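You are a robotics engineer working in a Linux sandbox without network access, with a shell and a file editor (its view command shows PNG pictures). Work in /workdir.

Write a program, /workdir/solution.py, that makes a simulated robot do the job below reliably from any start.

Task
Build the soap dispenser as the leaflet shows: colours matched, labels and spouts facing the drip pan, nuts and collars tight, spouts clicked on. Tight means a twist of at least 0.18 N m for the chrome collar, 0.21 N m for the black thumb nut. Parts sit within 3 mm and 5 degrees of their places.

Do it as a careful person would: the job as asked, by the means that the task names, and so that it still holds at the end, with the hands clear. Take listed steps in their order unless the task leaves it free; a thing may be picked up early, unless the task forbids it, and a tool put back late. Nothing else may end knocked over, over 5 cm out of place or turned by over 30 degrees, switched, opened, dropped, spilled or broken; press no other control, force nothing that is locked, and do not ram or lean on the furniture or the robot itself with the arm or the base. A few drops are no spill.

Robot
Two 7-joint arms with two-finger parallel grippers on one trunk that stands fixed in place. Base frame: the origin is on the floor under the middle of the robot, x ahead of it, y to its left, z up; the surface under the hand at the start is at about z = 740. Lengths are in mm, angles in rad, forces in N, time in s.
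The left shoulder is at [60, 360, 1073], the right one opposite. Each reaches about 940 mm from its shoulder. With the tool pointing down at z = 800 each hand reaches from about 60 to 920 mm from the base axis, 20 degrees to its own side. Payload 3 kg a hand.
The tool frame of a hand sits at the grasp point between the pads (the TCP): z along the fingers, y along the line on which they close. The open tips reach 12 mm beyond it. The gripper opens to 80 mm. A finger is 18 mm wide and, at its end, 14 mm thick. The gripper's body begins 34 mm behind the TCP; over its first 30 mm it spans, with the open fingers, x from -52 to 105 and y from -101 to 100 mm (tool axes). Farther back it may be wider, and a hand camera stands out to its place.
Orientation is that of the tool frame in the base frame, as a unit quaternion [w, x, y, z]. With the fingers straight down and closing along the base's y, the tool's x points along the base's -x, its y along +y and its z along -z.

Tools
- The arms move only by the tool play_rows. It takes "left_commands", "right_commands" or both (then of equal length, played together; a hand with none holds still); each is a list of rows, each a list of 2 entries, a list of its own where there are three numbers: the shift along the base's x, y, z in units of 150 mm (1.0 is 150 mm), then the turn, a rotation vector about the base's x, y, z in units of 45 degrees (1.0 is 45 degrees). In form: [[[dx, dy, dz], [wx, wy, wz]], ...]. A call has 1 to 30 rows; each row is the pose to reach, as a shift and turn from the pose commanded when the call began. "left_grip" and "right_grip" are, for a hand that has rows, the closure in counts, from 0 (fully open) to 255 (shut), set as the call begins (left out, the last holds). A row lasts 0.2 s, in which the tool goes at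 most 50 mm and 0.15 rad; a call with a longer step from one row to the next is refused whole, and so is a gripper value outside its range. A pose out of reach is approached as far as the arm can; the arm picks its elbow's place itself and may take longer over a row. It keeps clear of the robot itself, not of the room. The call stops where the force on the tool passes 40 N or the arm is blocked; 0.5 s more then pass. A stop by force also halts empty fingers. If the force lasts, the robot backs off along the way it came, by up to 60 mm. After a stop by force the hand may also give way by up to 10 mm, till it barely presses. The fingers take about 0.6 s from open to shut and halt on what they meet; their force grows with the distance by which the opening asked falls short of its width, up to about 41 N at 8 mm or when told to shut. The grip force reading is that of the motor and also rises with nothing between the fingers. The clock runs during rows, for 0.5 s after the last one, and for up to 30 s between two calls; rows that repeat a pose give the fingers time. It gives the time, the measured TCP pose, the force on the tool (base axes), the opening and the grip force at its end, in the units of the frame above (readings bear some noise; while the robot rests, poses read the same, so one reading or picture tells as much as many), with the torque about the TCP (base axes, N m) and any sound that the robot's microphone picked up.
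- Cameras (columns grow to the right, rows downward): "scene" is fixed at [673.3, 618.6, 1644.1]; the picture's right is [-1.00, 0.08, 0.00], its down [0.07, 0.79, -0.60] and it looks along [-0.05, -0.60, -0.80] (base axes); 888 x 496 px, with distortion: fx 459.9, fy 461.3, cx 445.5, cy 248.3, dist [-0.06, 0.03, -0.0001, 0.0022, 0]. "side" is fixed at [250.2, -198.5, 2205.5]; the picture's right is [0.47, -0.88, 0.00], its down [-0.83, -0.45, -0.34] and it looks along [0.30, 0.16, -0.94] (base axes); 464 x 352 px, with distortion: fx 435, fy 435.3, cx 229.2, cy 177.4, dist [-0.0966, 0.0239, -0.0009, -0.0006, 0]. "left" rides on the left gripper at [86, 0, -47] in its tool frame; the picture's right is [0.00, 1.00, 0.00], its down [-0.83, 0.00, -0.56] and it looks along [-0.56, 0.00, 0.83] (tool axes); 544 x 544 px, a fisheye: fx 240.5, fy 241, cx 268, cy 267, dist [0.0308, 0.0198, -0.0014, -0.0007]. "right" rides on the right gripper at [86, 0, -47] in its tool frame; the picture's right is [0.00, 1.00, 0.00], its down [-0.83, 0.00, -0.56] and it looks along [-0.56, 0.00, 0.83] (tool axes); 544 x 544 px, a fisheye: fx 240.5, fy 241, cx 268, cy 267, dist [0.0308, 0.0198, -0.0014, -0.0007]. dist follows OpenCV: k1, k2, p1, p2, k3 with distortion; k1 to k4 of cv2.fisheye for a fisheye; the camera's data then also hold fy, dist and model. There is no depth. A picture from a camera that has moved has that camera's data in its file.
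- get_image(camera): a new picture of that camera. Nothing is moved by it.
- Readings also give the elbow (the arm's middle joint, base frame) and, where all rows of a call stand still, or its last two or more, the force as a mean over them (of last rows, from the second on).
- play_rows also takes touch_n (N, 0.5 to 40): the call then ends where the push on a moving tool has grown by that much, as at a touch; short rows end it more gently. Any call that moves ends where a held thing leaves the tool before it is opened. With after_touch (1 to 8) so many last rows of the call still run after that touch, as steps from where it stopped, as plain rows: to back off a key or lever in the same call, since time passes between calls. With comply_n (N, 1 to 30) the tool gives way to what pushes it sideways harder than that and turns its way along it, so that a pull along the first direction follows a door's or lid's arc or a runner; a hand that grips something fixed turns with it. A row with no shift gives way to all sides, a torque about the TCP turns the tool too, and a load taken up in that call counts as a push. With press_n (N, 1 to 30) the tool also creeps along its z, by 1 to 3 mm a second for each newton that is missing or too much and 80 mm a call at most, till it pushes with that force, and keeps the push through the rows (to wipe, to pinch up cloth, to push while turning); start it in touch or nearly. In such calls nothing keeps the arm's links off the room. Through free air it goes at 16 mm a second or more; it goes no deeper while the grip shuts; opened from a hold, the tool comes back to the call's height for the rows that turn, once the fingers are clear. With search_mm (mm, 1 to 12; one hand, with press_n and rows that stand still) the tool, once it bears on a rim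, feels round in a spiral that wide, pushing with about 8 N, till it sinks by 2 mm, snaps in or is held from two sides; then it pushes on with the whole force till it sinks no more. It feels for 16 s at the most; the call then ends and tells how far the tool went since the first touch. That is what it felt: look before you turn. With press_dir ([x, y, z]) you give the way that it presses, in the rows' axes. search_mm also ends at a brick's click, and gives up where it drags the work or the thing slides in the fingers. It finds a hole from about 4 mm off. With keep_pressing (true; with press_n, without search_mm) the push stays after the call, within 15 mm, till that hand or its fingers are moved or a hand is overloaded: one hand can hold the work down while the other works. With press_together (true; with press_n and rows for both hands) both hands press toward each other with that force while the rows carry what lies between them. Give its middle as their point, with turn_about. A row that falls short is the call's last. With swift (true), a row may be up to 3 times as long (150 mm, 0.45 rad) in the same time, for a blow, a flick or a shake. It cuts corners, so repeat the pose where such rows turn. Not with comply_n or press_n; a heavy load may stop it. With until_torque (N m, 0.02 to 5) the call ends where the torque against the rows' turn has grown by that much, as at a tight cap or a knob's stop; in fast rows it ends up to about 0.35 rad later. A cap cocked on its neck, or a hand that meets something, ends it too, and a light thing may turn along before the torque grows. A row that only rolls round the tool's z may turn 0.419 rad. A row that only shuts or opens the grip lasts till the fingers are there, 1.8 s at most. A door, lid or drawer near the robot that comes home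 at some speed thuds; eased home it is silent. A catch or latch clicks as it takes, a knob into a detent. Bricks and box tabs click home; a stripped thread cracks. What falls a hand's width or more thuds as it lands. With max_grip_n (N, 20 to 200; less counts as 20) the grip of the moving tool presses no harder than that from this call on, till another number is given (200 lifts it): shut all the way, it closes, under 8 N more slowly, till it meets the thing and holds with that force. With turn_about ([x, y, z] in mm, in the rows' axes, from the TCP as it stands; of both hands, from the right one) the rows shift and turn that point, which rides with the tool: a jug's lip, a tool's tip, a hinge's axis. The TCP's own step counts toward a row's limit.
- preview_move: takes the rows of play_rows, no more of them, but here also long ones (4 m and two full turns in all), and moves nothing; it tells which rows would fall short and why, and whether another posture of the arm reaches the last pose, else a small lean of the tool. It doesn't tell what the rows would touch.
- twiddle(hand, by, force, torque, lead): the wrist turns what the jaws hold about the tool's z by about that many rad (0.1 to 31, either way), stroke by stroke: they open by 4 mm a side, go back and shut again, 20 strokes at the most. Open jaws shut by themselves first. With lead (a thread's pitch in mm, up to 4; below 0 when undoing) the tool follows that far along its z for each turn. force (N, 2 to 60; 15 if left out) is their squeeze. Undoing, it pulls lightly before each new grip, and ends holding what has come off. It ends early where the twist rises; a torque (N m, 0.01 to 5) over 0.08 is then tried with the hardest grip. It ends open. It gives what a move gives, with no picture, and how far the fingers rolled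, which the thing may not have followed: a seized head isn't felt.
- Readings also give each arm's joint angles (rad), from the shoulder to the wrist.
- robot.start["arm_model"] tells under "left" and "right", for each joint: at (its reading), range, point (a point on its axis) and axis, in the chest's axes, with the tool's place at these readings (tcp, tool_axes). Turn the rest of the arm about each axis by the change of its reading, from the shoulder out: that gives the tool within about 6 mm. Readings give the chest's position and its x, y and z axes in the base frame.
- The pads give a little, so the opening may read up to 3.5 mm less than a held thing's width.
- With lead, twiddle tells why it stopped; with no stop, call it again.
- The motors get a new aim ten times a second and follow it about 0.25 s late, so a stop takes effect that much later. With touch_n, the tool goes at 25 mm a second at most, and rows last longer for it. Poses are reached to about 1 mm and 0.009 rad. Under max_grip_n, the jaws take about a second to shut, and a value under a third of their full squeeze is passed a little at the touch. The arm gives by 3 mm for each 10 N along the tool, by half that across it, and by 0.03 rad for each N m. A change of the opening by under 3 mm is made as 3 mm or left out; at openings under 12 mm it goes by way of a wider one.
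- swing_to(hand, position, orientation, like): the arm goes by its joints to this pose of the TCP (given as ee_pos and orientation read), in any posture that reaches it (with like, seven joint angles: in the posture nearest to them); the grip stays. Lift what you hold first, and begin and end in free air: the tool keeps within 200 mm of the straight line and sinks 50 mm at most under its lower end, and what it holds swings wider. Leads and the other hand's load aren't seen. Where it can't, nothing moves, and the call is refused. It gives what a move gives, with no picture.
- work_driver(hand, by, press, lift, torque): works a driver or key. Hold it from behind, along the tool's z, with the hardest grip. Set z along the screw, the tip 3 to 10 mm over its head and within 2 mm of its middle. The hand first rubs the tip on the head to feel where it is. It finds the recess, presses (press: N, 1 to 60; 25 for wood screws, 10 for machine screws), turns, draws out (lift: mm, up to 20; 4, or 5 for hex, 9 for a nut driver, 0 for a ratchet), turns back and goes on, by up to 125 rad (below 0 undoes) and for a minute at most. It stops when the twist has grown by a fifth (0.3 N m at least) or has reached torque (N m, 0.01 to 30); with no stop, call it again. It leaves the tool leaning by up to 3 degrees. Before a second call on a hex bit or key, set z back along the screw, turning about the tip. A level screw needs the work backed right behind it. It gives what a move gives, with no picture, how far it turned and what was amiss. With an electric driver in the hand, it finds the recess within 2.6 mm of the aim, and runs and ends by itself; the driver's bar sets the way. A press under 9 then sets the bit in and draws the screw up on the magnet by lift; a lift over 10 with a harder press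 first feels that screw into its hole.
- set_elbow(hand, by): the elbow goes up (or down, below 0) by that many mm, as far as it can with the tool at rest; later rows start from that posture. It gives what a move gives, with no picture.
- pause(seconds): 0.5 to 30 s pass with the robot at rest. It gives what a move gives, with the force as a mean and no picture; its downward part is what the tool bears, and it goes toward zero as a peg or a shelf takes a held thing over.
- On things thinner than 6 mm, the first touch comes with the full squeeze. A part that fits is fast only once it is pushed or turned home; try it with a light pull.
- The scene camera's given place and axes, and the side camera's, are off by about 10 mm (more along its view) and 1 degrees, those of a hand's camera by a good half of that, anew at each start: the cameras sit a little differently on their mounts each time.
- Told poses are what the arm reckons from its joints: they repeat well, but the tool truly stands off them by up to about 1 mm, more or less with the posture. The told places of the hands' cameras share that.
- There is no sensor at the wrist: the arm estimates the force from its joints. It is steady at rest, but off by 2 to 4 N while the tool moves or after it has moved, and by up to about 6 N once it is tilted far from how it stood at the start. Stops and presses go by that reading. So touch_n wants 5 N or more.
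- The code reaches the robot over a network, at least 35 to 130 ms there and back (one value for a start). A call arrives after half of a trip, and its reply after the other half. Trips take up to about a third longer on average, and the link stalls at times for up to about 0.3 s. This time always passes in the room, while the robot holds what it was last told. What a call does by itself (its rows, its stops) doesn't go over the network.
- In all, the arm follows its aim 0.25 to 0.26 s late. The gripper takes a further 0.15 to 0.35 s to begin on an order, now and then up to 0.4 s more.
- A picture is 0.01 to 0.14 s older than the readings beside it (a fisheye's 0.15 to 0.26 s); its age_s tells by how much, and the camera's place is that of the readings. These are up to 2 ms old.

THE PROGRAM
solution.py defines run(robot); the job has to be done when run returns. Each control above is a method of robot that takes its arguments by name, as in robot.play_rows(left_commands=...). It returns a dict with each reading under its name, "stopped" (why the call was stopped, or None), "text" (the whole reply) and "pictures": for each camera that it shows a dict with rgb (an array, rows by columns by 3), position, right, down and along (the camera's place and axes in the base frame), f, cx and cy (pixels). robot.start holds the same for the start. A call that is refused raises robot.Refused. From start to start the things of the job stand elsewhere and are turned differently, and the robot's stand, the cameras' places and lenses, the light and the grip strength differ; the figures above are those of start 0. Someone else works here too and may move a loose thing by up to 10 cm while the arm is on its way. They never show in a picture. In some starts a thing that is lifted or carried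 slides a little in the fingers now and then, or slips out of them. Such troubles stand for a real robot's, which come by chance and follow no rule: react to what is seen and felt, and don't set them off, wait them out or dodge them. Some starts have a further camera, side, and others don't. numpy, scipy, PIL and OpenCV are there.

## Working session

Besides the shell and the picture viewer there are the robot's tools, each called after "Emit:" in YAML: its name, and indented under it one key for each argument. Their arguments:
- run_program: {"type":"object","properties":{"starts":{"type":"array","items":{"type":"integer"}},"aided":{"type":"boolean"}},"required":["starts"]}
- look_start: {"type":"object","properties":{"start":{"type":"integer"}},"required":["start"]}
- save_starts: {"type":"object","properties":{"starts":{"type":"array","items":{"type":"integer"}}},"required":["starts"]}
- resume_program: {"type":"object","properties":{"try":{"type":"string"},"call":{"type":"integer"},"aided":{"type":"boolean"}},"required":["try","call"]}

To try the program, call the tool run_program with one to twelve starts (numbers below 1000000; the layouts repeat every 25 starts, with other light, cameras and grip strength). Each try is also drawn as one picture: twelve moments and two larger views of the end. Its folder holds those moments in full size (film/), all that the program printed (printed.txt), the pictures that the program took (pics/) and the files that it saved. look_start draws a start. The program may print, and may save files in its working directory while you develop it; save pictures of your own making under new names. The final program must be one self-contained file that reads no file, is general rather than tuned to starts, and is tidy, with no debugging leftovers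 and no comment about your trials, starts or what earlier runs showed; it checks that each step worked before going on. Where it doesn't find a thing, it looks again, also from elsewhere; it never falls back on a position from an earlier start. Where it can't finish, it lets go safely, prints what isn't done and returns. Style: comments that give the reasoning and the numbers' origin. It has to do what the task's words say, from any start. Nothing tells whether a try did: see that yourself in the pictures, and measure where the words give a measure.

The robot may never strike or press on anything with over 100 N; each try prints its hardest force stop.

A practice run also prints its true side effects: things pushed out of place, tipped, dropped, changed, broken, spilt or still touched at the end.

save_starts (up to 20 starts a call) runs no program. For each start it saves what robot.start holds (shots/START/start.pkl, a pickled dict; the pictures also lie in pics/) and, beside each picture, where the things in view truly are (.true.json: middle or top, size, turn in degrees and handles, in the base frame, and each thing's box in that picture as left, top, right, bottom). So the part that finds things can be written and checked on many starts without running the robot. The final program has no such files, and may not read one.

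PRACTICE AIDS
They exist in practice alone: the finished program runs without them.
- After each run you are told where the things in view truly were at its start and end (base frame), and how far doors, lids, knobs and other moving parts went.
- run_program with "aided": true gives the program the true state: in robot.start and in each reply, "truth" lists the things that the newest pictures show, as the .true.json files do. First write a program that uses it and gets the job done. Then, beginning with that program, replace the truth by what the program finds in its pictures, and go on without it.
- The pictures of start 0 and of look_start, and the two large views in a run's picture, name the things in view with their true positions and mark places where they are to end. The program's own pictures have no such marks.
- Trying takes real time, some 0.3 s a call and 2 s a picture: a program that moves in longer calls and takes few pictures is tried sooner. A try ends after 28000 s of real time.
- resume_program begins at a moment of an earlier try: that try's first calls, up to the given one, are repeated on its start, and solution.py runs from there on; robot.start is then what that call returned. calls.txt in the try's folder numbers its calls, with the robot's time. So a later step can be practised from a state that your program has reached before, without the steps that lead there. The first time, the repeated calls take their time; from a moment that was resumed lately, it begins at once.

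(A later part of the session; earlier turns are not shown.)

Emit:
run_program:
  starts: [0,1,2,3,4,5,6,7,8,9,10,11]
  aided: true

```text
start 0: the program ran to its end; ended at 55 s after 35 calls; force stops 0; side effects: none; picture: runs/013_start0/film.png
truly, at the start (base frame, mm): white drip pan middle [623.0, -60.0, 755.0], turned -90.0 degrees; steel grid middle [674.0, -449.0, 758.0], turned -89.0 degrees; green flask middle [791.0, 227.0, 803.0], turned -113.0 degrees; green name tile middle [628.0, 285.0, 762.0], turned -90.0 degrees; white pump middle [858.0, -290.0, 812.0], turned -90.0 degrees; orange flask middle [853.0, 295.0, 803.0], turned -90.0 degrees; orange name tile middle [628.0, 145.0, 762.0], turned -90.0 degrees; white pump middle [858.0, -345.0, 812.0], turned -90.0 degrees; purple flask middle [785.0, 141.0, 803.0], turned 82.0 degrees; purple name tile middle [628.0, 215.0, 762.0], turned -90.0 degrees; white pump middle [858.0, -400.0, 812.0], turned -90.0 degrees; steel locking bar middle [871.0, -60.0, 762.0], turned -90.0 degrees; chrome collar middle [602.0, 357.0, 749.0], turned 118.0 degrees; green spout middle [576.0, -377.0, 749.0], turned -104.0 degrees; chrome collar middle [771.0, 309.0, 757.0], turned 61.0 degrees; orange spout middle [717.0, -270.0, 759.0], turned -57.0 degrees
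truly, at the end (base frame, mm): white drip pan middle [623.0, -60.0, 755.0], turned -90.0 degrees; steel grid middle [674.0, -449.0, 758.0], turned -89.0 degrees; green flask middle [791.0, 227.0, 803.0], turned -113.0 degrees; green name tile middle [628.0, 285.0, 762.0], turned -90.0 degrees; white pump middle [858.0, -290.0, 812.0], turned -90.0 degrees; orange flask middle [853.0, 295.0, 803.0], turned -90.0 degrees; orange name tile middle [628.0, 145.0, 762.0], turned -90.0 degrees; white pump middle [858.0, -345.0, 812.0], turned -90.0 degrees; purple flask middle [785.0, 141.0, 803.0], turned 82.0 degrees; purple name tile middle [628.0, 215.0, 762.0], turned -90.0 degrees; white pump middle [858.0, -400.0, 812.0], turned -90.0 degrees; steel locking bar middle [871.0, -60.0, 762.0], turned -90.0 degrees; chrome collar middle [602.0, 357.0, 749.0], turned 118.0 degrees; green spout middle [576.0, -377.0, 749.0], turned -104.0 degrees; chrome collar middle [771.0, 309.0, 757.0], turned 61.0 degrees; orange spout middle [717.0, -270.0, 759.0], turned -57.0 degrees
l [1.1 0.2] None tw 25 j7 28 [122.  90.] False
l [0.8 0.3] None tw 21 j7 36 [128.  65.] False
l [0.3 0.2] None tw 22 j7 22 [174.  86.] False
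l [0.3 0.4] None tw 81 j7 84 [112.  34.] False
l [0.6 0.5] None tw -83 j7 -76 [99. 94.] False
l [0.1 0.1] None tw -72 j7 -78 [160.  72.] False
l [0.7 0.3] None tw -116 j7 -100 [119.  86.] False
l [0.1 0.1] None tw -162 j7 -151 [57. 47.] False
r [0.6 0.3] None tw -16 j7 -16 [163.  85.] False
r [0.5 0.3] None tw -12 j7 -23 [181.  57.] False
r [0.6 0.3] None tw -11 j7 -9 [166.  86.] False
r [0.4 0.2] None tw -71 j7 -73 [126.  44.] False
r [0.4 0.2] None tw 92 j7 88 [104.  93.] False
r [0.6 0.2] None tw 82 j7 93 [187.  74.] False
r [0.4 0.3] None tw 126 j7 109 [160.  77.] False
r [0.5 0.5] None tw 171 j7 161 [84. 38.] False

start 1: the program ran to its end; ended at 56 s after 35 calls; force stops 0; side effects: none; picture: runs/013_start1/film.png
truly, at the start (base frame, mm): white drip pan middle [623.0, -60.0, 755.0], turned -90.0 degrees; steel grid middle [611.0, -406.0, 758.0], turned 62.0 degrees; green flask middle [853.0, 220.0, 803.0], turned -90.0 degrees; green name tile middle [628.0, 285.0, 762.0], turned -90.0 degrees; white pump middle [858.0, -290.0, 812.0], turned -90.0 degrees; orange flask middle [718.0, 363.0, 795.0], turned -176.0 degrees; orange name tile middle [628.0, 145.0, 762.0], turned -90.0 degrees; white pump middle [858.0, -345.0, 812.0], turned -90.0 degrees; purple flask middle [794.0, 146.0, 803.0], turned -68.0 degrees; purple name tile middle [628.0, 215.0, 762.0], turned -90.0 degrees; white pump middle [858.0, -400.0, 812.0], turned -90.0 degrees; steel locking bar middle [871.0, -60.0, 762.0], turned -90.0 degrees; chrome collar middle [780.0, 347.0, 749.0], turned -42.0 degrees; green spout middle [755.0, -390.0, 759.0], turned -7.0 degrees; chrome collar middle [849.0, 309.0, 757.0], turned -115.0 degrees; orange spout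 middle [723.0, -260.0, 759.0], turned -87.0 degrees
truly, at the end (base frame, mm): white drip pan middle [623.0, -60.0, 755.0], turned -90.0 degrees; steel grid middle [611.0, -406.0, 758.0], turned 62.0 degrees; green flask middle [853.0, 220.0, 803.0], turned -90.0 degrees; green name tile middle [628.0, 285.0, 762.0], turned -90.0 degrees; white pump middle [858.0, -290.0, 812.0], turned -90.0 degrees; orange flask middle [718.0, 363.0, 795.0], turned -176.0 degrees; orange name tile middle [628.0, 145.0, 762.0], turned -90.0 degrees; white pump middle [858.0, -345.0, 812.0], turned -90.0 degrees; purple flask middle [794.0, 146.0, 803.0], turned -68.0 degrees; purple name tile middle [628.0, 215.0, 762.0], turned -90.0 degrees; white pump middle [858.0, -400.0, 812.0], turned -90.0 degrees; steel locking bar middle [871.0, -60.0, 762.0], turned -90.0 degrees; chrome collar middle [780.0, 347.0, 749.0], turned -42.0 degrees; green spout middle [755.0, -390.0, 759.0], turned -7.0 degrees; chrome collar middle [849.0, 309.0, 757.0], turned -115.0 degrees; orange spout middle [723.0, -260.0, 759.0], turned -87.0 degrees
l [0.9 0.3] None tw 25 j7 30 [122.  90.] False
l [1.1 0.4] None tw 21 j7 36 [128.  65.] False
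l [0.1 0.3] None tw 22 j7 23 [174.  86.] False
l [0.7 0.5] None tw 81 j7 85 [112.  34.] False
l [0.1 0.3] None tw -83 j7 -75 [99. 94.] False
l [0.2 0. ] None tw -72 j7 -75 [159.  72.] False
l [0.6 0.4] None tw -116 j7 -99 [119.  86.] False
l [1.2 0.6] None tw -162 j7 -149 [57. 47.] False
r [0.5 0.2] None tw -16 j7 -16 [163.  85.] False
r [0.9 0.2] None tw -12 j7 -23 [180.  57.] False
r [0.6 0.3] None tw -11 j7 -9 [166.  86.] False
r [0.9 0.2] None tw -71 j7 -73 [126.  44.] False
r [0.9 0.4] None tw 92 j7 88 [104.  93.] False
r [0.4 0.4] None tw 82 j7 93 [187.  74.] False
r [0.7 0.2] None tw 126 j7 108 [160.  77.] False
r [0.5 0.3] None tw 171 j7 161 [84. 38.] False

start 2: the program ran to its end; ended at 58 s after 35 calls; force stops 0; side effects: none; picture: runs/013_start2/film.png
truly, at the start (base frame, mm): white drip pan middle [600.0, -23.0, 755.0], turned -101.0 degrees; steel grid middle [665.0, -323.0, 758.0], turned 82.0 degrees; green flask middle [855.0, 186.0, 803.0], turned 128.0 degrees; green name tile middle [628.0, 285.0, 762.0], turned -90.0 degrees; white pump middle [858.0, -290.0, 812.0], turned -90.0 degrees; orange flask middle [800.0, 312.0, 803.0], turned 163.0 degrees; orange name tile middle [628.0, 145.0, 762.0], turned -90.0 degrees; white pump middle [858.0, -345.0, 812.0], turned -90.0 degrees; purple flask middle [958.0, 297.0, 795.0], turned -84.0 degrees; purple name tile middle [628.0, 215.0, 762.0], turned -90.0 degrees; white pump middle [858.0, -400.0, 812.0], turned -90.0 degrees; steel locking bar middle [871.0, -60.0, 762.0], turned -90.0 degrees; chrome collar middle [773.0, 150.0, 757.0], turned -90.0 degrees; green spout middle [771.0, -359.0, 759.0], turned 38.0 degrees; chrome collar middle [692.0,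 169.0, 757.0], turned -31.0 degrees; orange spout middle [750.0, -275.0, 759.0], turned -90.0 degrees
truly, at the end (base frame, mm): white drip pan middle [600.0, -23.0, 755.0], turned -101.0 degrees; steel grid middle [665.0, -323.0, 758.0], turned 82.0 degrees; green flask middle [855.0, 186.0, 803.0], turned 128.0 degrees; green name tile middle [628.0, 285.0, 762.0], turned -90.0 degrees; white pump middle [858.0, -290.0, 812.0], turned -90.0 degrees; orange flask middle [800.0, 312.0, 803.0], turned 163.0 degrees; orange name tile middle [628.0, 145.0, 762.0], turned -90.0 degrees; white pump middle [858.0, -345.0, 812.0], turned -90.0 degrees; purple flask middle [958.0, 297.0, 795.0], turned -84.0 degrees; purple name tile middle [628.0, 215.0, 762.0], turned -90.0 degrees; white pump middle [858.0, -400.0, 812.0], turned -90.0 degrees; steel locking bar middle [871.0, -60.0, 762.0], turned -90.0 degrees; chrome collar middle [773.0, 150.0, 757.0], turned -90.0 degrees; green spout middle [771.0, -359.0, 759.0], turned 38.0 degrees; chrome collar middle [692.0, 169.0, 757.0], turned -31.0 degrees; orange spout middle [750.0, -275.0, 759.0], turned -90.0 degrees
l [0.7 0.1] None tw 25 j7 29 [122.  90.] False
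l [0.7 0.3] None tw 21 j7 37 [128.  65.] False
l [0.5 0.6] None tw 22 j7 22 [174.  86.] False
l [0.4 0.3] None tw 81 j7 85 [112.  34.] False
l [0.7 0.2] None tw -83 j7 -75 [99. 94.] False
l [0.9 0.4] None tw -72 j7 -75 [160.  72.] False
l [0.6 0.6] None tw -116 j7 -99 [119.  86.] False
l [0.4 0.2] None tw -162 j7 -149 [57. 47.] False
r [0.9 0.2] None tw -16 j7 -15 [163.  85.] False
r [0.5 0.2] None tw -12 j7 -21 [181.  57.] False
r [0.3 0.3] None tw -11 j7 -9 [166.  86.] False
r [0.6 0.3] None tw -71 j7 -71 [126.  44.] False
r [0.4 0.5] None tw 92 j7 89 [104.  93.] False
r [0.7 0.4] None tw 82 j7 95 [187.  74.] False
r [0.6 0.2] None tw 126 j7 109 [160.  77.] False
r [0.6 0.3] None tw 171 j7 163 [84. 38.] False

start 3: the program ran to its end; ended at 56 s after 35 calls; force stops 0; side effects: none; picture: runs/013_start3/film.png
truly, at the start (base frame, mm): white drip pan middle [617.0, 7.0, 755.0], turned -109.0 degrees; steel grid middle [671.0, -326.0, 758.0], turned 93.0 degrees; green flask middle [877.0, 272.0, 803.0], turned 53.0 degrees; green name tile middle [628.0, 285.0, 762.0], turned -90.0 degrees; white pump middle [858.0, -290.0, 812.0], turned -90.0 degrees; orange flask middle [760.0, 365.0, 795.0], turned 147.0 degrees; orange name tile middle [628.0, 145.0, 762.0], turned -90.0 degrees; white pump middle [858.0, -345.0, 812.0], turned -90.0 degrees; purple flask middle [951.0, 222.0, 795.0], turned -92.0 degrees; purple name tile middle [628.0, 215.0, 762.0], turned -90.0 degrees; white pump middle [858.0, -400.0, 812.0], turned -90.0 degrees; steel locking bar middle [871.0, -60.0, 762.0], turned -90.0 degrees; chrome collar middle [773.0, 150.0, 757.0], turned -90.0 degrees; green spout middle [788.0, -441.0, 759.0], turned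 -58.0 degrees; chrome collar middle [824.0, 168.0, 757.0], turned -177.0 degrees; orange spout middle [623.0, -155.0, 759.0], turned 13.0 degrees
truly, at the end (base frame, mm): white drip pan middle [617.0, 7.0, 755.0], turned -109.0 degrees; steel grid middle [671.0, -326.0, 758.0], turned 93.0 degrees; green flask middle [877.0, 272.0, 803.0], turned 53.0 degrees; green name tile middle [628.0, 285.0, 762.0], turned -90.0 degrees; white pump middle [858.0, -290.0, 812.0], turned -90.0 degrees; orange flask middle [760.0, 365.0, 795.0], turned 147.0 degrees; orange name tile middle [628.0, 145.0, 762.0], turned -90.0 degrees; white pump middle [858.0, -345.0, 812.0], turned -90.0 degrees; purple flask middle [951.0, 222.0, 795.0], turned -92.0 degrees; purple name tile middle [628.0, 215.0, 762.0], turned -90.0 degrees; white pump middle [858.0, -400.0, 812.0], turned -90.0 degrees; steel locking bar middle [871.0, -60.0, 762.0], turned -90.0 degrees; chrome collar middle [773.0, 150.0, 757.0], turned -90.0 degrees; green spout middle [788.0, -441.0, 759.0], turned -58.0 degrees; chrome collar middle [824.0, 168.0, 757.0], turned -177.0 degrees; orange spout middle [623.0, -155.0, 759.0], turned 13.0 degrees
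l [0.8 0.3] None tw 25 j7 29 [122.  89.] False
l [0.7 0.3] None tw 21 j7 37 [128.  65.] False
l [0.7 0.3] None tw 22 j7 22 [174.  86.] False
l [1.  0.4] None tw 81 j7 85 [113.  34.] False
l [0.5 0.3] None tw -83 j7 -74 [99. 94.] False
l [0.8 0.1] None tw -72 j7 -75 [160.  72.] False
l [0.5 0.5] None tw -116 j7 -99 [120.  86.] False
l [0.4 0.4] None tw -162 j7 -149 [57. 47.] False
r [0.1 0.3] None tw -15 j7 -16 [163.  85.] False
r [0.8 0.1] None tw -12 j7 -23 [181.  57.] False
r [1.4 0.1] None tw -11 j7 -9 [167.  86.] False
r [1.4 0.1] None tw -71 j7 -73 [126.  44.] False
r [0.8 0.3] None tw 92 j7 88 [104.  93.] False
r [0.6 0.5] None tw 82 j7 93 [187.  74.] False
r [0.4 0.1] None tw 126 j7 108 [160.  77.] False
r [0.6 0.2] None tw 171 j7 161 [85. 38.] False

start 4: the program ran to its end; ended at 57 s after 35 calls; force stops 0; side effects: none; picture: runs/013_start4/film.png
truly, at the start (base frame, mm): white drip pan middle [623.0, -60.0, 755.0], turned -90.0 degrees; steel grid middle [628.0, -320.0, 758.0], turned -90.0 degrees; green flask middle [861.0, 160.0, 803.0], turned -92.0 degrees; green name tile middle [628.0, 285.0, 762.0], turned -90.0 degrees; white pump middle [858.0, -290.0, 812.0], turned -90.0 degrees; orange flask middle [807.0, 287.0, 803.0], turned -98.0 degrees; orange name tile middle [628.0, 145.0, 762.0], turned -90.0 degrees; white pump middle [858.0, -345.0, 812.0], turned -90.0 degrees; purple flask middle [932.0, 233.0, 800.0], turned -134.0 degrees; purple name tile middle [628.0, 215.0, 762.0], turned -90.0 degrees; white pump middle [858.0, -400.0, 812.0], turned -90.0 degrees; steel locking bar middle [871.0, -60.0, 762.0], turned -90.0 degrees; chrome collar middle [724.0, 179.0, 757.0], turned 170.0 degrees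; green spout middle [844.0, -545.0, 751.0], turned 66.0 degrees; chrome collar middle [798.0, 156.0, 757.0], turned 50.0 degrees; orange spout middle [787.0, -271.0, 759.0], turned -49.0 degrees
truly, at the end (base frame, mm): white drip pan middle [623.0, -60.0, 755.0], turned -90.0 degrees; steel grid middle [628.0, -320.0, 758.0], turned -90.0 degrees; green flask middle [861.0, 160.0, 803.0], turned -92.0 degrees; green name tile middle [628.0, 285.0, 762.0], turned -90.0 degrees; white pump middle [858.0, -290.0, 812.0], turned -90.0 degrees; orange flask middle [807.0, 287.0, 803.0], turned -98.0 degrees; orange name tile middle [628.0, 145.0, 762.0], turned -90.0 degrees; white pump middle [858.0, -345.0, 812.0], turned -90.0 degrees; purple flask middle [932.0, 233.0, 800.0], turned -134.0 degrees; purple name tile middle [628.0, 215.0, 762.0], turned -90.0 degrees; white pump middle [858.0, -400.0, 812.0], turned -90.0 degrees; steel locking bar middle [871.0, -60.0, 762.0], turned -90.0 degrees; chrome collar middle [724.0, 179.0, 757.0], turned 170.0 degrees; green spout middle [844.0, -545.0, 751.0], turned 66.0 degrees; chrome collar middle [798.0, 156.0, 757.0], turned 50.0 degrees; orange spout middle [787.0, -271.0, 759.0], turned -49.0 degrees
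l [1.2 0.3] None tw 25 j7 28 [122.  90.] False
l [1.  0.2] None tw 21 j7 34 [128.  65.] False
l [0.5 0.1] None tw 22 j7 21 [174.  86.] False
l [0.4 0.4] None tw 81 j7 84 [112.  34.] False
l [1.  0.3] None tw -83 j7 -76 [99. 94.] False
l [0.6 0.2] None tw -72 j7 -78 [160.  72.] False
l [0.6 0.5] None tw -116 j7 -101 [119.  86.] False
l [0.3 0.4] None tw -162 j7 -151 [57. 47.] False
r [0.5 0.1] None tw -15 j7 -17 [163.  85.] False
r [1.1 0.4] None tw -12 j7 -23 [181.  57.] False
r [1.  0.2] None tw -11 j7 -9 [166.  86.] False
r [0.9 0.2] None tw -71 j7 -73 [126.  44.] False
r [0.3 0.2] None tw 92 j7 87 [104.  93.] False
r [0.5 0.3] None tw 82 j7 92 [187.  74.] False
r [0.6 0.2] None tw 126 j7 108 [160.  77.] False
r [0.2 0.3] None tw 171 j7 161 [84. 38.] False

start 5: the program ran to its end; ended at 54 s after 35 calls; force stops 0; side effects: none; picture: runs/013_start5/film.png
truly, at the start (base frame, mm): white drip pan middle [610.0, -79.0, 755.0], turned 105.0 degrees; steel grid middle [628.0, -320.0, 758.0], turned -90.0 degrees; green flask middle [894.0, 246.0, 803.0], turned -135.0 degrees; green name tile middle [628.0, 285.0, 762.0], turned -90.0 degrees; white pump middle [858.0, -290.0, 812.0], turned -90.0 degrees; orange flask middle [684.0, 167.0, 803.0], turned -48.0 degrees; orange name tile middle [628.0, 145.0, 762.0], turned -90.0 degrees; white pump middle [858.0, -345.0, 812.0], turned -90.0 degrees; purple flask middle [853.0, 145.0, 803.0], turned -90.0 degrees; purple name tile middle [628.0, 215.0, 762.0], turned -90.0 degrees; white pump middle [858.0, -400.0, 812.0], turned -90.0 degrees; steel locking bar middle [871.0, -60.0, 762.0], turned -90.0 degrees; chrome collar middle [773.0, 150.0, 757.0], turned -90.0 degrees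; green spout middle [756.0, -493.0, 751.0], turned -123.0 degrees; chrome collar middle [589.0, 208.0, 757.0], turned 172.0 degrees; orange spout middle [702.0, -278.0, 759.0], turned -88.0 degrees
truly, at the end (base frame, mm): white drip pan middle [610.0, -79.0, 755.0], turned 105.0 degrees; steel grid middle [628.0, -320.0, 758.0], turned -90.0 degrees; green flask middle [894.0, 246.0, 803.0], turned -135.0 degrees; green name tile middle [628.0, 285.0, 762.0], turned -90.0 degrees; white pump middle [858.0, -290.0, 812.0], turned -90.0 degrees; orange flask middle [684.0, 167.0, 803.0], turned -48.0 degrees; orange name tile middle [628.0, 145.0, 762.0], turned -90.0 degrees; white pump middle [858.0, -345.0, 812.0], turned -90.0 degrees; purple flask middle [853.0, 145.0, 803.0], turned -90.0 degrees; purple name tile middle [628.0, 215.0, 762.0], turned -90.0 degrees; white pump middle [858.0, -400.0, 812.0], turned -90.0 degrees; steel locking bar middle [871.0, -60.0, 762.0], turned -90.0 degrees; chrome collar middle [773.0, 150.0, 757.0], turned -90.0 degrees; green spout middle [756.0, -493.0, 751.0], turned -123.0 degrees; chrome collar middle [589.0, 208.0, 757.0], turned 172.0 degrees; orange spout middle [702.0, -278.0, 759.0], turned -88.0 degrees
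l [0.5 0.2] None tw 25 j7 30 [122.  90.] False
l [0.6 0.2] None tw 21 j7 37 [128.  65.] False
l [0.5 0.5] None tw 22 j7 22 [174.  86.] False
l [0.8 0.2] None tw 81 j7 85 [113.  34.] False
l [0.5 0.2] None tw -83 j7 -75 [99. 94.] False
l [0.4 0.4] None tw -72 j7 -75 [160.  72.] False
l [0.7 0.3] None tw -116 j7 -99 [119.  86.] False
l [0.9 0.4] None tw -162 j7 -150 [57. 47.] False
r [0.4 0.3] None tw -16 j7 -17 [163.  85.] False
r [0.4 0.2] None tw -12 j7 -23 [181.  57.] False
r [0.4 0.3] None tw -11 j7 -10 [167.  86.] False
r [0.6 0.4] None tw -71 j7 -73 [126.  44.] False
r [0.7 0.2] None tw 92 j7 87 [104.  93.] False
r [0.8 0.2] None tw 82 j7 92 [187.  74.] False
r [0.8 0.2] None tw 126 j7 108 [160.  77.] False
r [0.9 0.1] None tw 171 j7 161 [85. 38.] False

start 6: the program ran to its end; ended at 55 s after 35 calls; force stops 0; side effects: none; picture: runs/013_start6/film.png
truly, at the start (base frame, mm): white drip pan middle [642.0, -59.0, 755.0], turned -91.0 degrees; steel grid middle [628.0, -320.0, 758.0], turned -90.0 degrees; green flask middle [659.0, 356.0, 795.0], turned -177.0 degrees; green name tile middle [628.0, 285.0, 762.0], turned -90.0 degrees; white pump middle [858.0, -290.0, 812.0], turned -90.0 degrees; orange flask middle [892.0, 297.0, 803.0], turned -176.0 degrees; orange name tile middle [628.0, 145.0, 762.0], turned -90.0 degrees; white pump middle [858.0, -345.0, 812.0], turned -90.0 degrees; purple flask middle [818.0, 144.0, 803.0], turned 140.0 degrees; purple name tile middle [628.0, 215.0, 762.0], turned -90.0 degrees; white pump middle [858.0, -400.0, 812.0], turned -90.0 degrees; steel locking bar middle [871.0, -60.0, 762.0], turned -90.0 degrees; chrome collar middle [822.0, 265.0, 757.0], turned 12.0 degrees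; green spout middle [779.0, -429.0, 759.0], turned -106.0 degrees; chrome collar middle [705.0, 297.0, 757.0], turned 176.0 degrees; orange spout middle [749.0, -278.0, 759.0], turned 13.0 degrees
truly, at the end (base frame, mm): white drip pan middle [642.0, -59.0, 755.0], turned -91.0 degrees; steel grid middle [628.0, -320.0, 758.0], turned -90.0 degrees; green flask middle [659.0, 356.0, 795.0], turned -177.0 degrees; green name tile middle [628.0, 285.0, 762.0], turned -90.0 degrees; white pump middle [858.0, -290.0, 812.0], turned -90.0 degrees; orange flask middle [892.0, 297.0, 803.0], turned -176.0 degrees; orange name tile middle [628.0, 145.0, 762.0], turned -90.0 degrees; white pump middle [858.0, -345.0, 812.0], turned -90.0 degrees; purple flask middle [818.0, 144.0, 803.0], turned 140.0 degrees; purple name tile middle [628.0, 215.0, 762.0], turned -90.0 degrees; white pump middle [858.0, -400.0, 812.0], turned -90.0 degrees; steel locking bar middle [871.0, -60.0, 762.0], turned -90.0 degrees; chrome collar middle [822.0, 265.0, 757.0], turned 12.0 degrees; green spout middle [779.0, -429.0, 759.0], turned -106.0 degrees; chrome collar middle [705.0, 297.0, 757.0], turned 176.0 degrees; orange spout middle [749.0, -278.0, 759.0], turned 13.0 degrees
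l [0.9 0.3] None tw 25 j7 28 [122.  90.] False
l [1.2 0.4] None tw 21 j7 35 [128.  65.] False
l [0.5 0.3] None tw 22 j7 22 [174.  86.] False
l [0.4 0.4] None tw 81 j7 84 [113.  34.] False
l [0.8 0.3] None tw -83 j7 -76 [99. 94.] False
l [0.5 0.1] None tw -72 j7 -77 [160.  72.] False
l [1.  0.2] None tw -116 j7 -100 [120.  86.] False
l [0.3 0.2] None tw -162 j7 -151 [57. 47.] False
r [0.7 0.3] None tw -16 j7 -16 [163.  85.] False
r [0.6 0.1] None tw -12 j7 -23 [181.  57.] False
r [0.8 0.3] None tw -11 j7 -9 [167.  86.] False
r [1.  0.2] None tw -71 j7 -73 [126.  44.] False
r [0.6 0.2] None tw 92 j7 88 [104.  93.] False
r [0.9 0.4] None tw 82 j7 93 [187.  74.] False
r [0.8 0.4] None tw 126 j7 109 [160.  77.] False
r [0.7 0.2] None tw 171 j7 161 [85. 38.] False

start 7: the program ran to its end; ended at 55 s after 35 calls; force stops 0; side effects: none; picture: runs/013_start7/film.png
truly, at the start (base frame, mm): white drip pan middle [623.0, -10.0, 755.0], turned -90.0 degrees; steel grid middle [594.0, -354.0, 758.0], turned 86.0 degrees; green flask middle [768.0, 214.0, 803.0], turned 51.0 degrees; green name tile middle [628.0, 335.0, 762.0], turned -90.0 degrees; white pump middle [858.0, -240.0, 812.0], turned -90.0 degrees; orange flask middle [732.0, 440.0, 764.0], turned 36.0 degrees; orange name tile middle [628.0, 195.0, 762.0], turned -90.0 degrees; white pump middle [858.0, -295.0, 812.0], turned -90.0 degrees; purple flask middle [889.0, 188.0, 803.0], turned -163.0 degrees; purple name tile middle [628.0, 265.0, 762.0], turned -90.0 degrees; white pump middle [858.0, -350.0, 812.0], turned -90.0 degrees; steel locking bar middle [871.0, -10.0, 762.0], turned -90.0 degrees; chrome collar middle [779.0, 344.0, 757.0], turned -95.0 degrees;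 green spout middle [606.0, -221.0, 759.0], turned 75.0 degrees; chrome collar middle [774.0, 414.0, 749.0], turned -98.0 degrees; orange spout middle [776.0, -218.0, 759.0], turned -92.0 degrees
truly, at the end (base frame, mm): white drip pan middle [623.0, -10.0, 755.0], turned -90.0 degrees; steel grid middle [594.0, -354.0, 758.0], turned 86.0 degrees; green flask middle [768.0, 214.0, 803.0], turned 51.0 degrees; green name tile middle [628.0, 335.0, 762.0], turned -90.0 degrees; white pump middle [858.0, -240.0, 812.0], turned -90.0 degrees; orange flask middle [732.0, 440.0, 764.0], turned 36.0 degrees; orange name tile middle [628.0, 195.0, 762.0], turned -90.0 degrees; white pump middle [858.0, -295.0, 812.0], turned -90.0 degrees; purple flask middle [889.0, 188.0, 803.0], turned -163.0 degrees; purple name tile middle [628.0, 265.0, 762.0], turned -90.0 degrees; white pump middle [858.0, -350.0, 812.0], turned -90.0 degrees; steel locking bar middle [871.0, -10.0, 762.0], turned -90.0 degrees; chrome collar middle [779.0, 344.0, 757.0], turned -95.0 degrees; green spout middle [606.0, -221.0, 759.0], turned 75.0 degrees; chrome collar middle [774.0, 414.0, 749.0], turned -98.0 degrees; orange spout middle [776.0, -218.0, 759.0], turned -92.0 degrees
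l [0.9 0.2] None tw 21 j7 25 [141.  87.] False
l [1.  0.4] None tw 18 j7 32 [152.  61.] False
l [0.5 0.2] None tw 17 j7 17 [174.  86.] False
l [0.8 0.1] None tw 77 j7 81 [121.  38.] False
l [0.5 0.2] None tw -87 j7 -80 [104.  93.] False
l [0.3 0.3] None tw -76 j7 -81 [174.  72.] False
l [0.1 0.2] None tw -120 j7 -102 [139.  82.] False
l [0.8 0.4] None tw -166 j7 -154 [71. 43.] False
r [1.4 0.2] None tw -20 j7 -20 [148.  87.] False
r [0.5 0.3] None tw -16 j7 -26 [161.  60.] False
r [0.5 0.1] None tw -15 j7 -13 [172.  86.] False
r [0.9 0.2] None tw -75 j7 -76 [123.  40.] False
r [0.4 0.4] None tw 88 j7 84 [104.  93.] False
r [0.4 0.4] None tw 78 j7 89 [178.  73.] False
r [0.9 0.5] None tw 122 j7 107 [145.  81.] False
r [1.  0.3] None tw 167 j7 158 [75. 42.] False

start 8: the program ran to its end; ended at 56 s after 35 calls; force stops 0; side effects: none; picture: runs/013_start8/film.png
truly, at the start (base frame, mm): white drip pan middle [610.0, -3.0, 755.0], turned 99.0 degrees; steel grid middle [640.0, -410.0, 758.0], turned -66.0 degrees; green flask middle [853.0, 220.0, 803.0], turned -90.0 degrees; green name tile middle [628.0, 285.0, 762.0], turned -90.0 degrees; white pump middle [858.0, -290.0, 812.0], turned -90.0 degrees; orange flask middle [853.0, 295.0, 803.0], turned -90.0 degrees; orange name tile middle [628.0, 145.0, 762.0], turned -90.0 degrees; white pump middle [858.0, -345.0, 812.0], turned -90.0 degrees; purple flask middle [853.0, 145.0, 803.0], turned -90.0 degrees; purple name tile middle [628.0, 215.0, 762.0], turned -90.0 degrees; white pump middle [858.0, -400.0, 812.0], turned -90.0 degrees; steel locking bar middle [871.0, -60.0, 762.0], turned -90.0 degrees; chrome collar middle [710.0, 288.0, 757.0], turned -147.0 degrees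; green spout middle [882.0, -523.0, 751.0], turned 8.0 degrees; chrome collar middle [591.0, 155.0, 757.0], turned -22.0 degrees; orange spout middle [822.0, -271.0, 759.0], turned -180.0 degrees
truly, at the end (base frame, mm): white drip pan middle [610.0, -3.0, 755.0], turned 99.0 degrees; steel grid middle [640.0, -410.0, 758.0], turned -66.0 degrees; green flask middle [853.0, 220.0, 803.0], turned -90.0 degrees; green name tile middle [628.0, 285.0, 762.0], turned -90.0 degrees; white pump middle [858.0, -290.0, 812.0], turned -90.0 degrees; orange flask middle [853.0, 295.0, 803.0], turned -90.0 degrees; orange name tile middle [628.0, 145.0, 762.0], turned -90.0 degrees; white pump middle [858.0, -345.0, 812.0], turned -90.0 degrees; purple flask middle [853.0, 145.0, 803.0], turned -90.0 degrees; purple name tile middle [628.0, 215.0, 762.0], turned -90.0 degrees; white pump middle [858.0, -400.0, 812.0], turned -90.0 degrees; steel locking bar middle [871.0, -60.0, 762.0], turned -90.0 degrees; chrome collar middle [710.0, 288.0, 757.0], turned -147.0 degrees; green spout middle [882.0, -523.0, 751.0], turned 8.0 degrees; chrome collar middle [591.0, 155.0, 757.0], turned -22.0 degrees; orange spout middle [822.0, -271.0, 759.0], turned -180.0 degrees
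l [0.6 0.3] None tw 25 j7 29 [122.  90.] False
l [1.3 0.3] None tw 21 j7 36 [128.  65.] False
l [1.4 0.2] None tw 22 j7 22 [174.  86.] False
l [0.9 0.3] None tw 81 j7 85 [113.  34.] False
l [0.5 0.4] None tw -83 j7 -76 [99. 94.] False
l [0.5 0.2] None tw -72 j7 -77 [160.  72.] False
l [1.  0.3] None tw -116 j7 -100 [119.  86.] False
l [0.7 0.2] None tw -162 j7 -150 [57. 47.] False
r [0.5 0.3] None tw -15 j7 -16 [163.  85.] False
r [0.3 0.3] None tw -12 j7 -23 [181.  57.] False
r [0.9 0.3] None tw -11 j7 -9 [167.  86.] False
r [1.  0.3] None tw -71 j7 -73 [126.  44.] False
r [0.7 0.3] None tw 92 j7 88 [104.  93.] False
r [0.4 0.4] None tw 82 j7 93 [187.  74.] False
r [0.4 0.2] None tw 126 j7 108 [160.  77.] False
r [0.9 0.4] None tw 171 j7 161 [85. 38.] False

start 9: the program ran to its end; ended at 59 s after 35 calls; force stops 0; side effects: none; picture: runs/013_start9/film.png
truly, at the start (base frame, mm): white drip pan middle [623.0, -10.0, 755.0], turned -90.0 degrees; steel grid middle [615.0, -264.0, 758.0], turned -81.0 degrees; green flask middle [674.0, 218.0, 803.0], turned 81.0 degrees; green name tile middle [628.0, 335.0, 762.0], turned -90.0 degrees; white pump middle [858.0, -240.0, 812.0], turned -90.0 degrees; orange flask middle [853.0, 345.0, 803.0], turned -90.0 degrees; orange name tile middle [628.0, 195.0, 762.0], turned -90.0 degrees; white pump middle [858.0, -295.0, 812.0], turned -90.0 degrees; purple flask middle [853.0, 195.0, 803.0], turned -90.0 degrees; purple name tile middle [628.0, 265.0, 762.0], turned -90.0 degrees; white pump middle [858.0, -350.0, 812.0], turned -90.0 degrees; steel locking bar middle [871.0, -10.0, 762.0], turned -90.0 degrees; chrome collar middle [643.0, 405.0, 749.0], turned -18.0 degrees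; green spout middle [678.0, -420.0, 749.0], turned 11.0 degrees; chrome collar middle [876.0, 262.0, 757.0], turned 159.0 degrees; orange spout middle [711.0, -204.0, 759.0], turned -75.0 degrees
truly, at the end (base frame, mm): white drip pan middle [623.0, -10.0, 755.0], turned -90.0 degrees; steel grid middle [615.0, -264.0, 758.0], turned -81.0 degrees; green flask middle [674.0, 218.0, 803.0], turned 81.0 degrees; green name tile middle [628.0, 335.0, 762.0], turned -90.0 degrees; white pump middle [858.0, -240.0, 812.0], turned -90.0 degrees; orange flask middle [853.0, 345.0, 803.0], turned -90.0 degrees; orange name tile middle [628.0, 195.0, 762.0], turned -90.0 degrees; white pump middle [858.0, -295.0, 812.0], turned -90.0 degrees; purple flask middle [853.0, 195.0, 803.0], turned -90.0 degrees; purple name tile middle [628.0, 265.0, 762.0], turned -90.0 degrees; white pump middle [858.0, -350.0, 812.0], turned -90.0 degrees; steel locking bar middle [871.0, -10.0, 762.0], turned -90.0 degrees; chrome collar middle [643.0, 405.0, 749.0], turned -18.0 degrees; green spout middle [678.0, -420.0, 749.0], turned 11.0 degrees; chrome collar middle [876.0, 262.0, 757.0], turned 159.0 degrees; orange spout middle [711.0, -204.0, 759.0], turned -75.0 degrees
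l [0.5 0.3] None tw 21 j7 25 [141.  87.] False
l [0.8 0.1] None tw 18 j7 33 [152.  61.] False
l [0.9 0.4] None tw 17 j7 18 [174.  86.] False
l [0.3 0.3] None tw 77 j7 81 [121.  38.] False
l [0.7 0.2] None tw -87 j7 -80 [103.  93.] False
l [0.6 0.2] None tw -76 j7 -81 [174.  72.] False
l [0.6 0.2] None tw -120 j7 -102 [139.  82.] False
l [0.5 0.3] None tw -166 j7 -153 [71. 43.] False
r [1.2 0.3] None tw -20 j7 -20 [148.  87.] False
r [0.5 0.2] None tw -16 j7 -27 [161.  60.] False
r [0.4 0.2] None tw -15 j7 -14 [172.  86.] False
r [0.5 0.2] None tw -75 j7 -76 [123.  40.] False
r [0.2 0.1] None tw 88 j7 84 [104.  93.] False
r [0.7 0.3] None tw 78 j7 89 [178.  73.] False
r [0.7 0.5] None tw 122 j7 106 [145.  81.] False
r [0.3 0.3] None tw 167 j7 158 [75. 42.] False

start 10: the program ran to its end; ended at 58 s after 35 calls; force stops 0; side effects: none; picture: runs/013_start10/film.png
truly, at the start (base frame, mm): white drip pan middle [623.0, -10.0, 755.0], turned -90.0 degrees; steel grid middle [629.0, -351.0, 758.0], turned 75.0 degrees; green flask middle [690.0, 231.0, 803.0], turned -108.0 degrees; green name tile middle [628.0, 335.0, 762.0], turned -90.0 degrees; white pump middle [858.0, -240.0, 812.0], turned -90.0 degrees; orange flask middle [884.0, 340.0, 803.0], turned -174.0 degrees; orange name tile middle [628.0, 195.0, 762.0], turned -90.0 degrees; white pump middle [858.0, -295.0, 812.0], turned -90.0 degrees; purple flask middle [872.0, 186.0, 803.0], turned -144.0 degrees; purple name tile middle [628.0, 265.0, 762.0], turned -90.0 degrees; white pump middle [858.0, -350.0, 812.0], turned -90.0 degrees; steel locking bar middle [871.0, -10.0, 762.0], turned -90.0 degrees; chrome collar middle [578.0, 239.0, 754.0], turned 143.0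 degrees; green spout middle [861.0, -426.0, 751.0], turned 21.0 degrees; chrome collar middle [819.0, 265.0, 757.0], turned -145.0 degrees; orange spout middle [790.0, -218.0, 759.0], turned -177.0 degrees
truly, at the end (base frame, mm): white drip pan middle [623.0, -10.0, 755.0], turned -90.0 degrees; steel grid middle [629.0, -351.0, 758.0], turned 75.0 degrees; green flask middle [690.0, 231.0, 803.0], turned -108.0 degrees; green name tile middle [628.0, 335.0, 762.0], turned -90.0 degrees; white pump middle [858.0, -240.0, 812.0], turned -90.0 degrees; orange flask middle [884.0, 340.0, 803.0], turned -174.0 degrees; orange name tile middle [628.0, 195.0, 762.0], turned -90.0 degrees; white pump middle [858.0, -295.0, 812.0], turned -90.0 degrees; purple flask middle [872.0, 186.0, 803.0], turned -144.0 degrees; purple name tile middle [628.0, 265.0, 762.0], turned -90.0 degrees; white pump middle [858.0, -350.0, 812.0], turned -90.0 degrees; steel locking bar middle [871.0, -10.0, 762.0], turned -90.0 degrees; chrome collar middle [578.0, 239.0, 754.0], turned 143.0 degrees; green spout middle [861.0, -426.0, 751.0], turned 21.0 degrees; chrome collar middle [819.0, 265.0, 757.0], turned -145.0 degrees; orange spout middle [790.0, -218.0, 759.0], turned -177.0 degrees
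l [1.  0.3] None tw 21 j7 25 [141.  87.] False
l [0.7 0.3] None tw 18 j7 33 [152.  61.] False
l [0.3 0.5] None tw 17 j7 18 [174.  86.] False
l [0.8 0.6] None tw 77 j7 81 [121.  38.] False
l [0.8 0.5] None tw -87 j7 -80 [104.  93.] False
l [0.4 0.4] None tw -76 j7 -82 [174.  72.] False
l [0.8 0.2] None tw -120 j7 -102 [139.  82.] False
l [0.5 0.4] None tw -166 j7 -154 [71. 43.] False
r [1.6 0.5] None tw -20 j7 -20 [148.  87.] False
r [0.5 0.3] None tw -16 j7 -27 [161.  60.] False
r [0.2 0.2] None tw -15 j7 -13 [172.  86.] False
r [0.6 0.4] None tw -75 j7 -77 [123.  40.] False
r [0.9 0.3] None tw 88 j7 83 [104.  93.] False
r [0.8 0.2] None tw 78 j7 89 [178.  73.] False
r [0.1 0.2] None tw 122 j7 106 [145.  81.] False
r [0.6 0.4] None tw 167 j7 158 [75. 42.] False

start 11: the program ran to its end; ended at 55 s after 35 calls; force stops 0; side effects: none; picture: runs/013_start11/film.png
truly, at the start (base frame, mm): white drip pan middle [581.0, -32.0, 754.0], turned 85.0 degrees; steel grid middle [604.0, -291.0, 758.0], turned -70.0 degrees; green flask middle [853.0, 220.0, 803.0], turned -90.0 degrees; green name tile middle [628.0, 285.0, 762.0], turned -90.0 degrees; white pump middle [858.0, -290.0, 812.0], turned -90.0 degrees; orange flask middle [779.0, 224.0, 803.0], turned -171.0 degrees; orange name tile middle [628.0, 145.0, 762.0], turned -90.0 degrees; white pump middle [858.0, -345.0, 812.0], turned -90.0 degrees; purple flask middle [878.0, 144.0, 803.0], turned 115.0 degrees; purple name tile middle [628.0, 215.0, 762.0], turned -90.0 degrees; white pump middle [858.0, -400.0, 812.0], turned -90.0 degrees; steel locking bar middle [871.0, -60.0, 762.0], turned -90.0 degrees; chrome collar middle [693.0, 302.0, 757.0], turned 106.0 degrees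; green spout middle [868.0, -513.0, 751.0], turned -85.0 degrees; chrome collar middle [583.0, 151.0, 755.0], turned -65.0 degrees; orange spout middle [813.0, -266.0, 759.0], turned 178.0 degrees
truly, at the end (base frame, mm): white drip pan middle [581.0, -32.0, 754.0], turned 85.0 degrees; steel grid middle [604.0, -291.0, 758.0], turned -70.0 degrees; green flask middle [853.0, 220.0, 803.0], turned -90.0 degrees; green name tile middle [628.0, 285.0, 762.0], turned -90.0 degrees; white pump middle [858.0, -290.0, 812.0], turned -90.0 degrees; orange flask middle [779.0, 224.0, 803.0], turned -171.0 degrees; orange name tile middle [628.0, 145.0, 762.0], turned -90.0 degrees; white pump middle [858.0, -345.0, 812.0], turned -90.0 degrees; purple flask middle [878.0, 144.0, 803.0], turned 115.0 degrees; purple name tile middle [628.0, 215.0, 762.0], turned -90.0 degrees; white pump middle [858.0, -400.0, 812.0], turned -90.0 degrees; steel locking bar middle [871.0, -60.0, 762.0], turned -90.0 degrees; chrome collar middle [693.0, 302.0, 757.0], turned 106.0 degrees; green spout middle [868.0, -513.0, 751.0], turned -85.0 degrees; chrome collar middle [583.0, 151.0, 755.0], turned -65.0 degrees; orange spout middle [813.0, -266.0, 759.0], turned 178.0 degrees
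l [0.3 0. ] None tw 25 j7 29 [122.  90.] False
l [0.6 0.2] None tw 21 j7 36 [128.  65.] False
l [0.2 0.2] None tw 22 j7 22 [174.  86.] False
l [0.2 0.4] None tw 81 j7 85 [113.  34.] False
l [0.3 0.4] None tw -83 j7 -75 [99. 94.] False
l [0.7 0.3] None tw -72 j7 -77 [160.  72.] False
l [0.9 0.2] None tw -116 j7 -100 [119.  86.] False
l [1.1 0.3] None tw -162 j7 -150 [57. 47.] False
r [0.4 0.2] None tw -15 j7 -16 [163.  85.] False
r [0.6 0.2] None tw -12 j7 -22 [181.  57.] False
r [0.3 0.5] None tw -11 j7 -8 [167.  86.] False
r [0.4 0.4] None tw -71 j7 -73 [126.  44.] False
r [0.7 0.3] None tw 92 j7 88 [104.  93.] False
r [0.8 0.5] None tw 82 j7 93 [187.  74.] False
r [0.8 0.4] None tw 126 j7 109 [160.  77.] False
r [1.1 0.5] None tw 171 j7 161 [85. 38.] False
```

```bash
cd /workdir; cat runs/013_start0/printed.txt; ls runs/013_start0
```

```text
l [1.1 0.2] None tw 25 j7 28 [122.  90.] False
l [0.8 0.3] None tw 21 j7 36 [128.  65.] False
l [0.3 0.2] None tw 22 j7 22 [174.  86.] False
l [0.3 0.4] None tw 81 j7 84 [112.  34.] False
l [0.6 0.5] None tw -83 j7 -76 [99. 94.] False
l [0.1 0.1] None tw -72 j7 -78 [160.  72.] False
l [0.7 0.3] None tw -116 j7 -100 [119.  86.] False
l [0.1 0.1] None tw -162 j7 -151 [57. 47.] False
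r [0.6 0.3] None tw -16 j7 -16 [163.  85.] False
r [0.5 0.3] None tw -12 j7 -23 [181.  57.] False
r [0.6 0.3] None tw -11 j7 -9 [166.  86.] False
r [0.4 0.2] None tw -71 j7 -73 [126.  44.] False
r [0.4 0.2] None tw 92 j7 88 [104.  93.] False
r [0.6 0.2] None tw 82 j7 93 [187.  74.] False
r [0.4 0.3] None tw 126 j7 109 [160.  77.] False
r [0.5 0.5] None tw 171 j7 161 [84. 38.] False
calls.txt
film
film.png
pics
printed.txt
solution.py
survey.pkl
```

```bash
cd /workdir; sed -i '/print(h\[0\]/d' dev/survey.py; cat src/10_geometry.py src/40_arm.py dev/survey.py > solution.py
```

```text
(no output)
```

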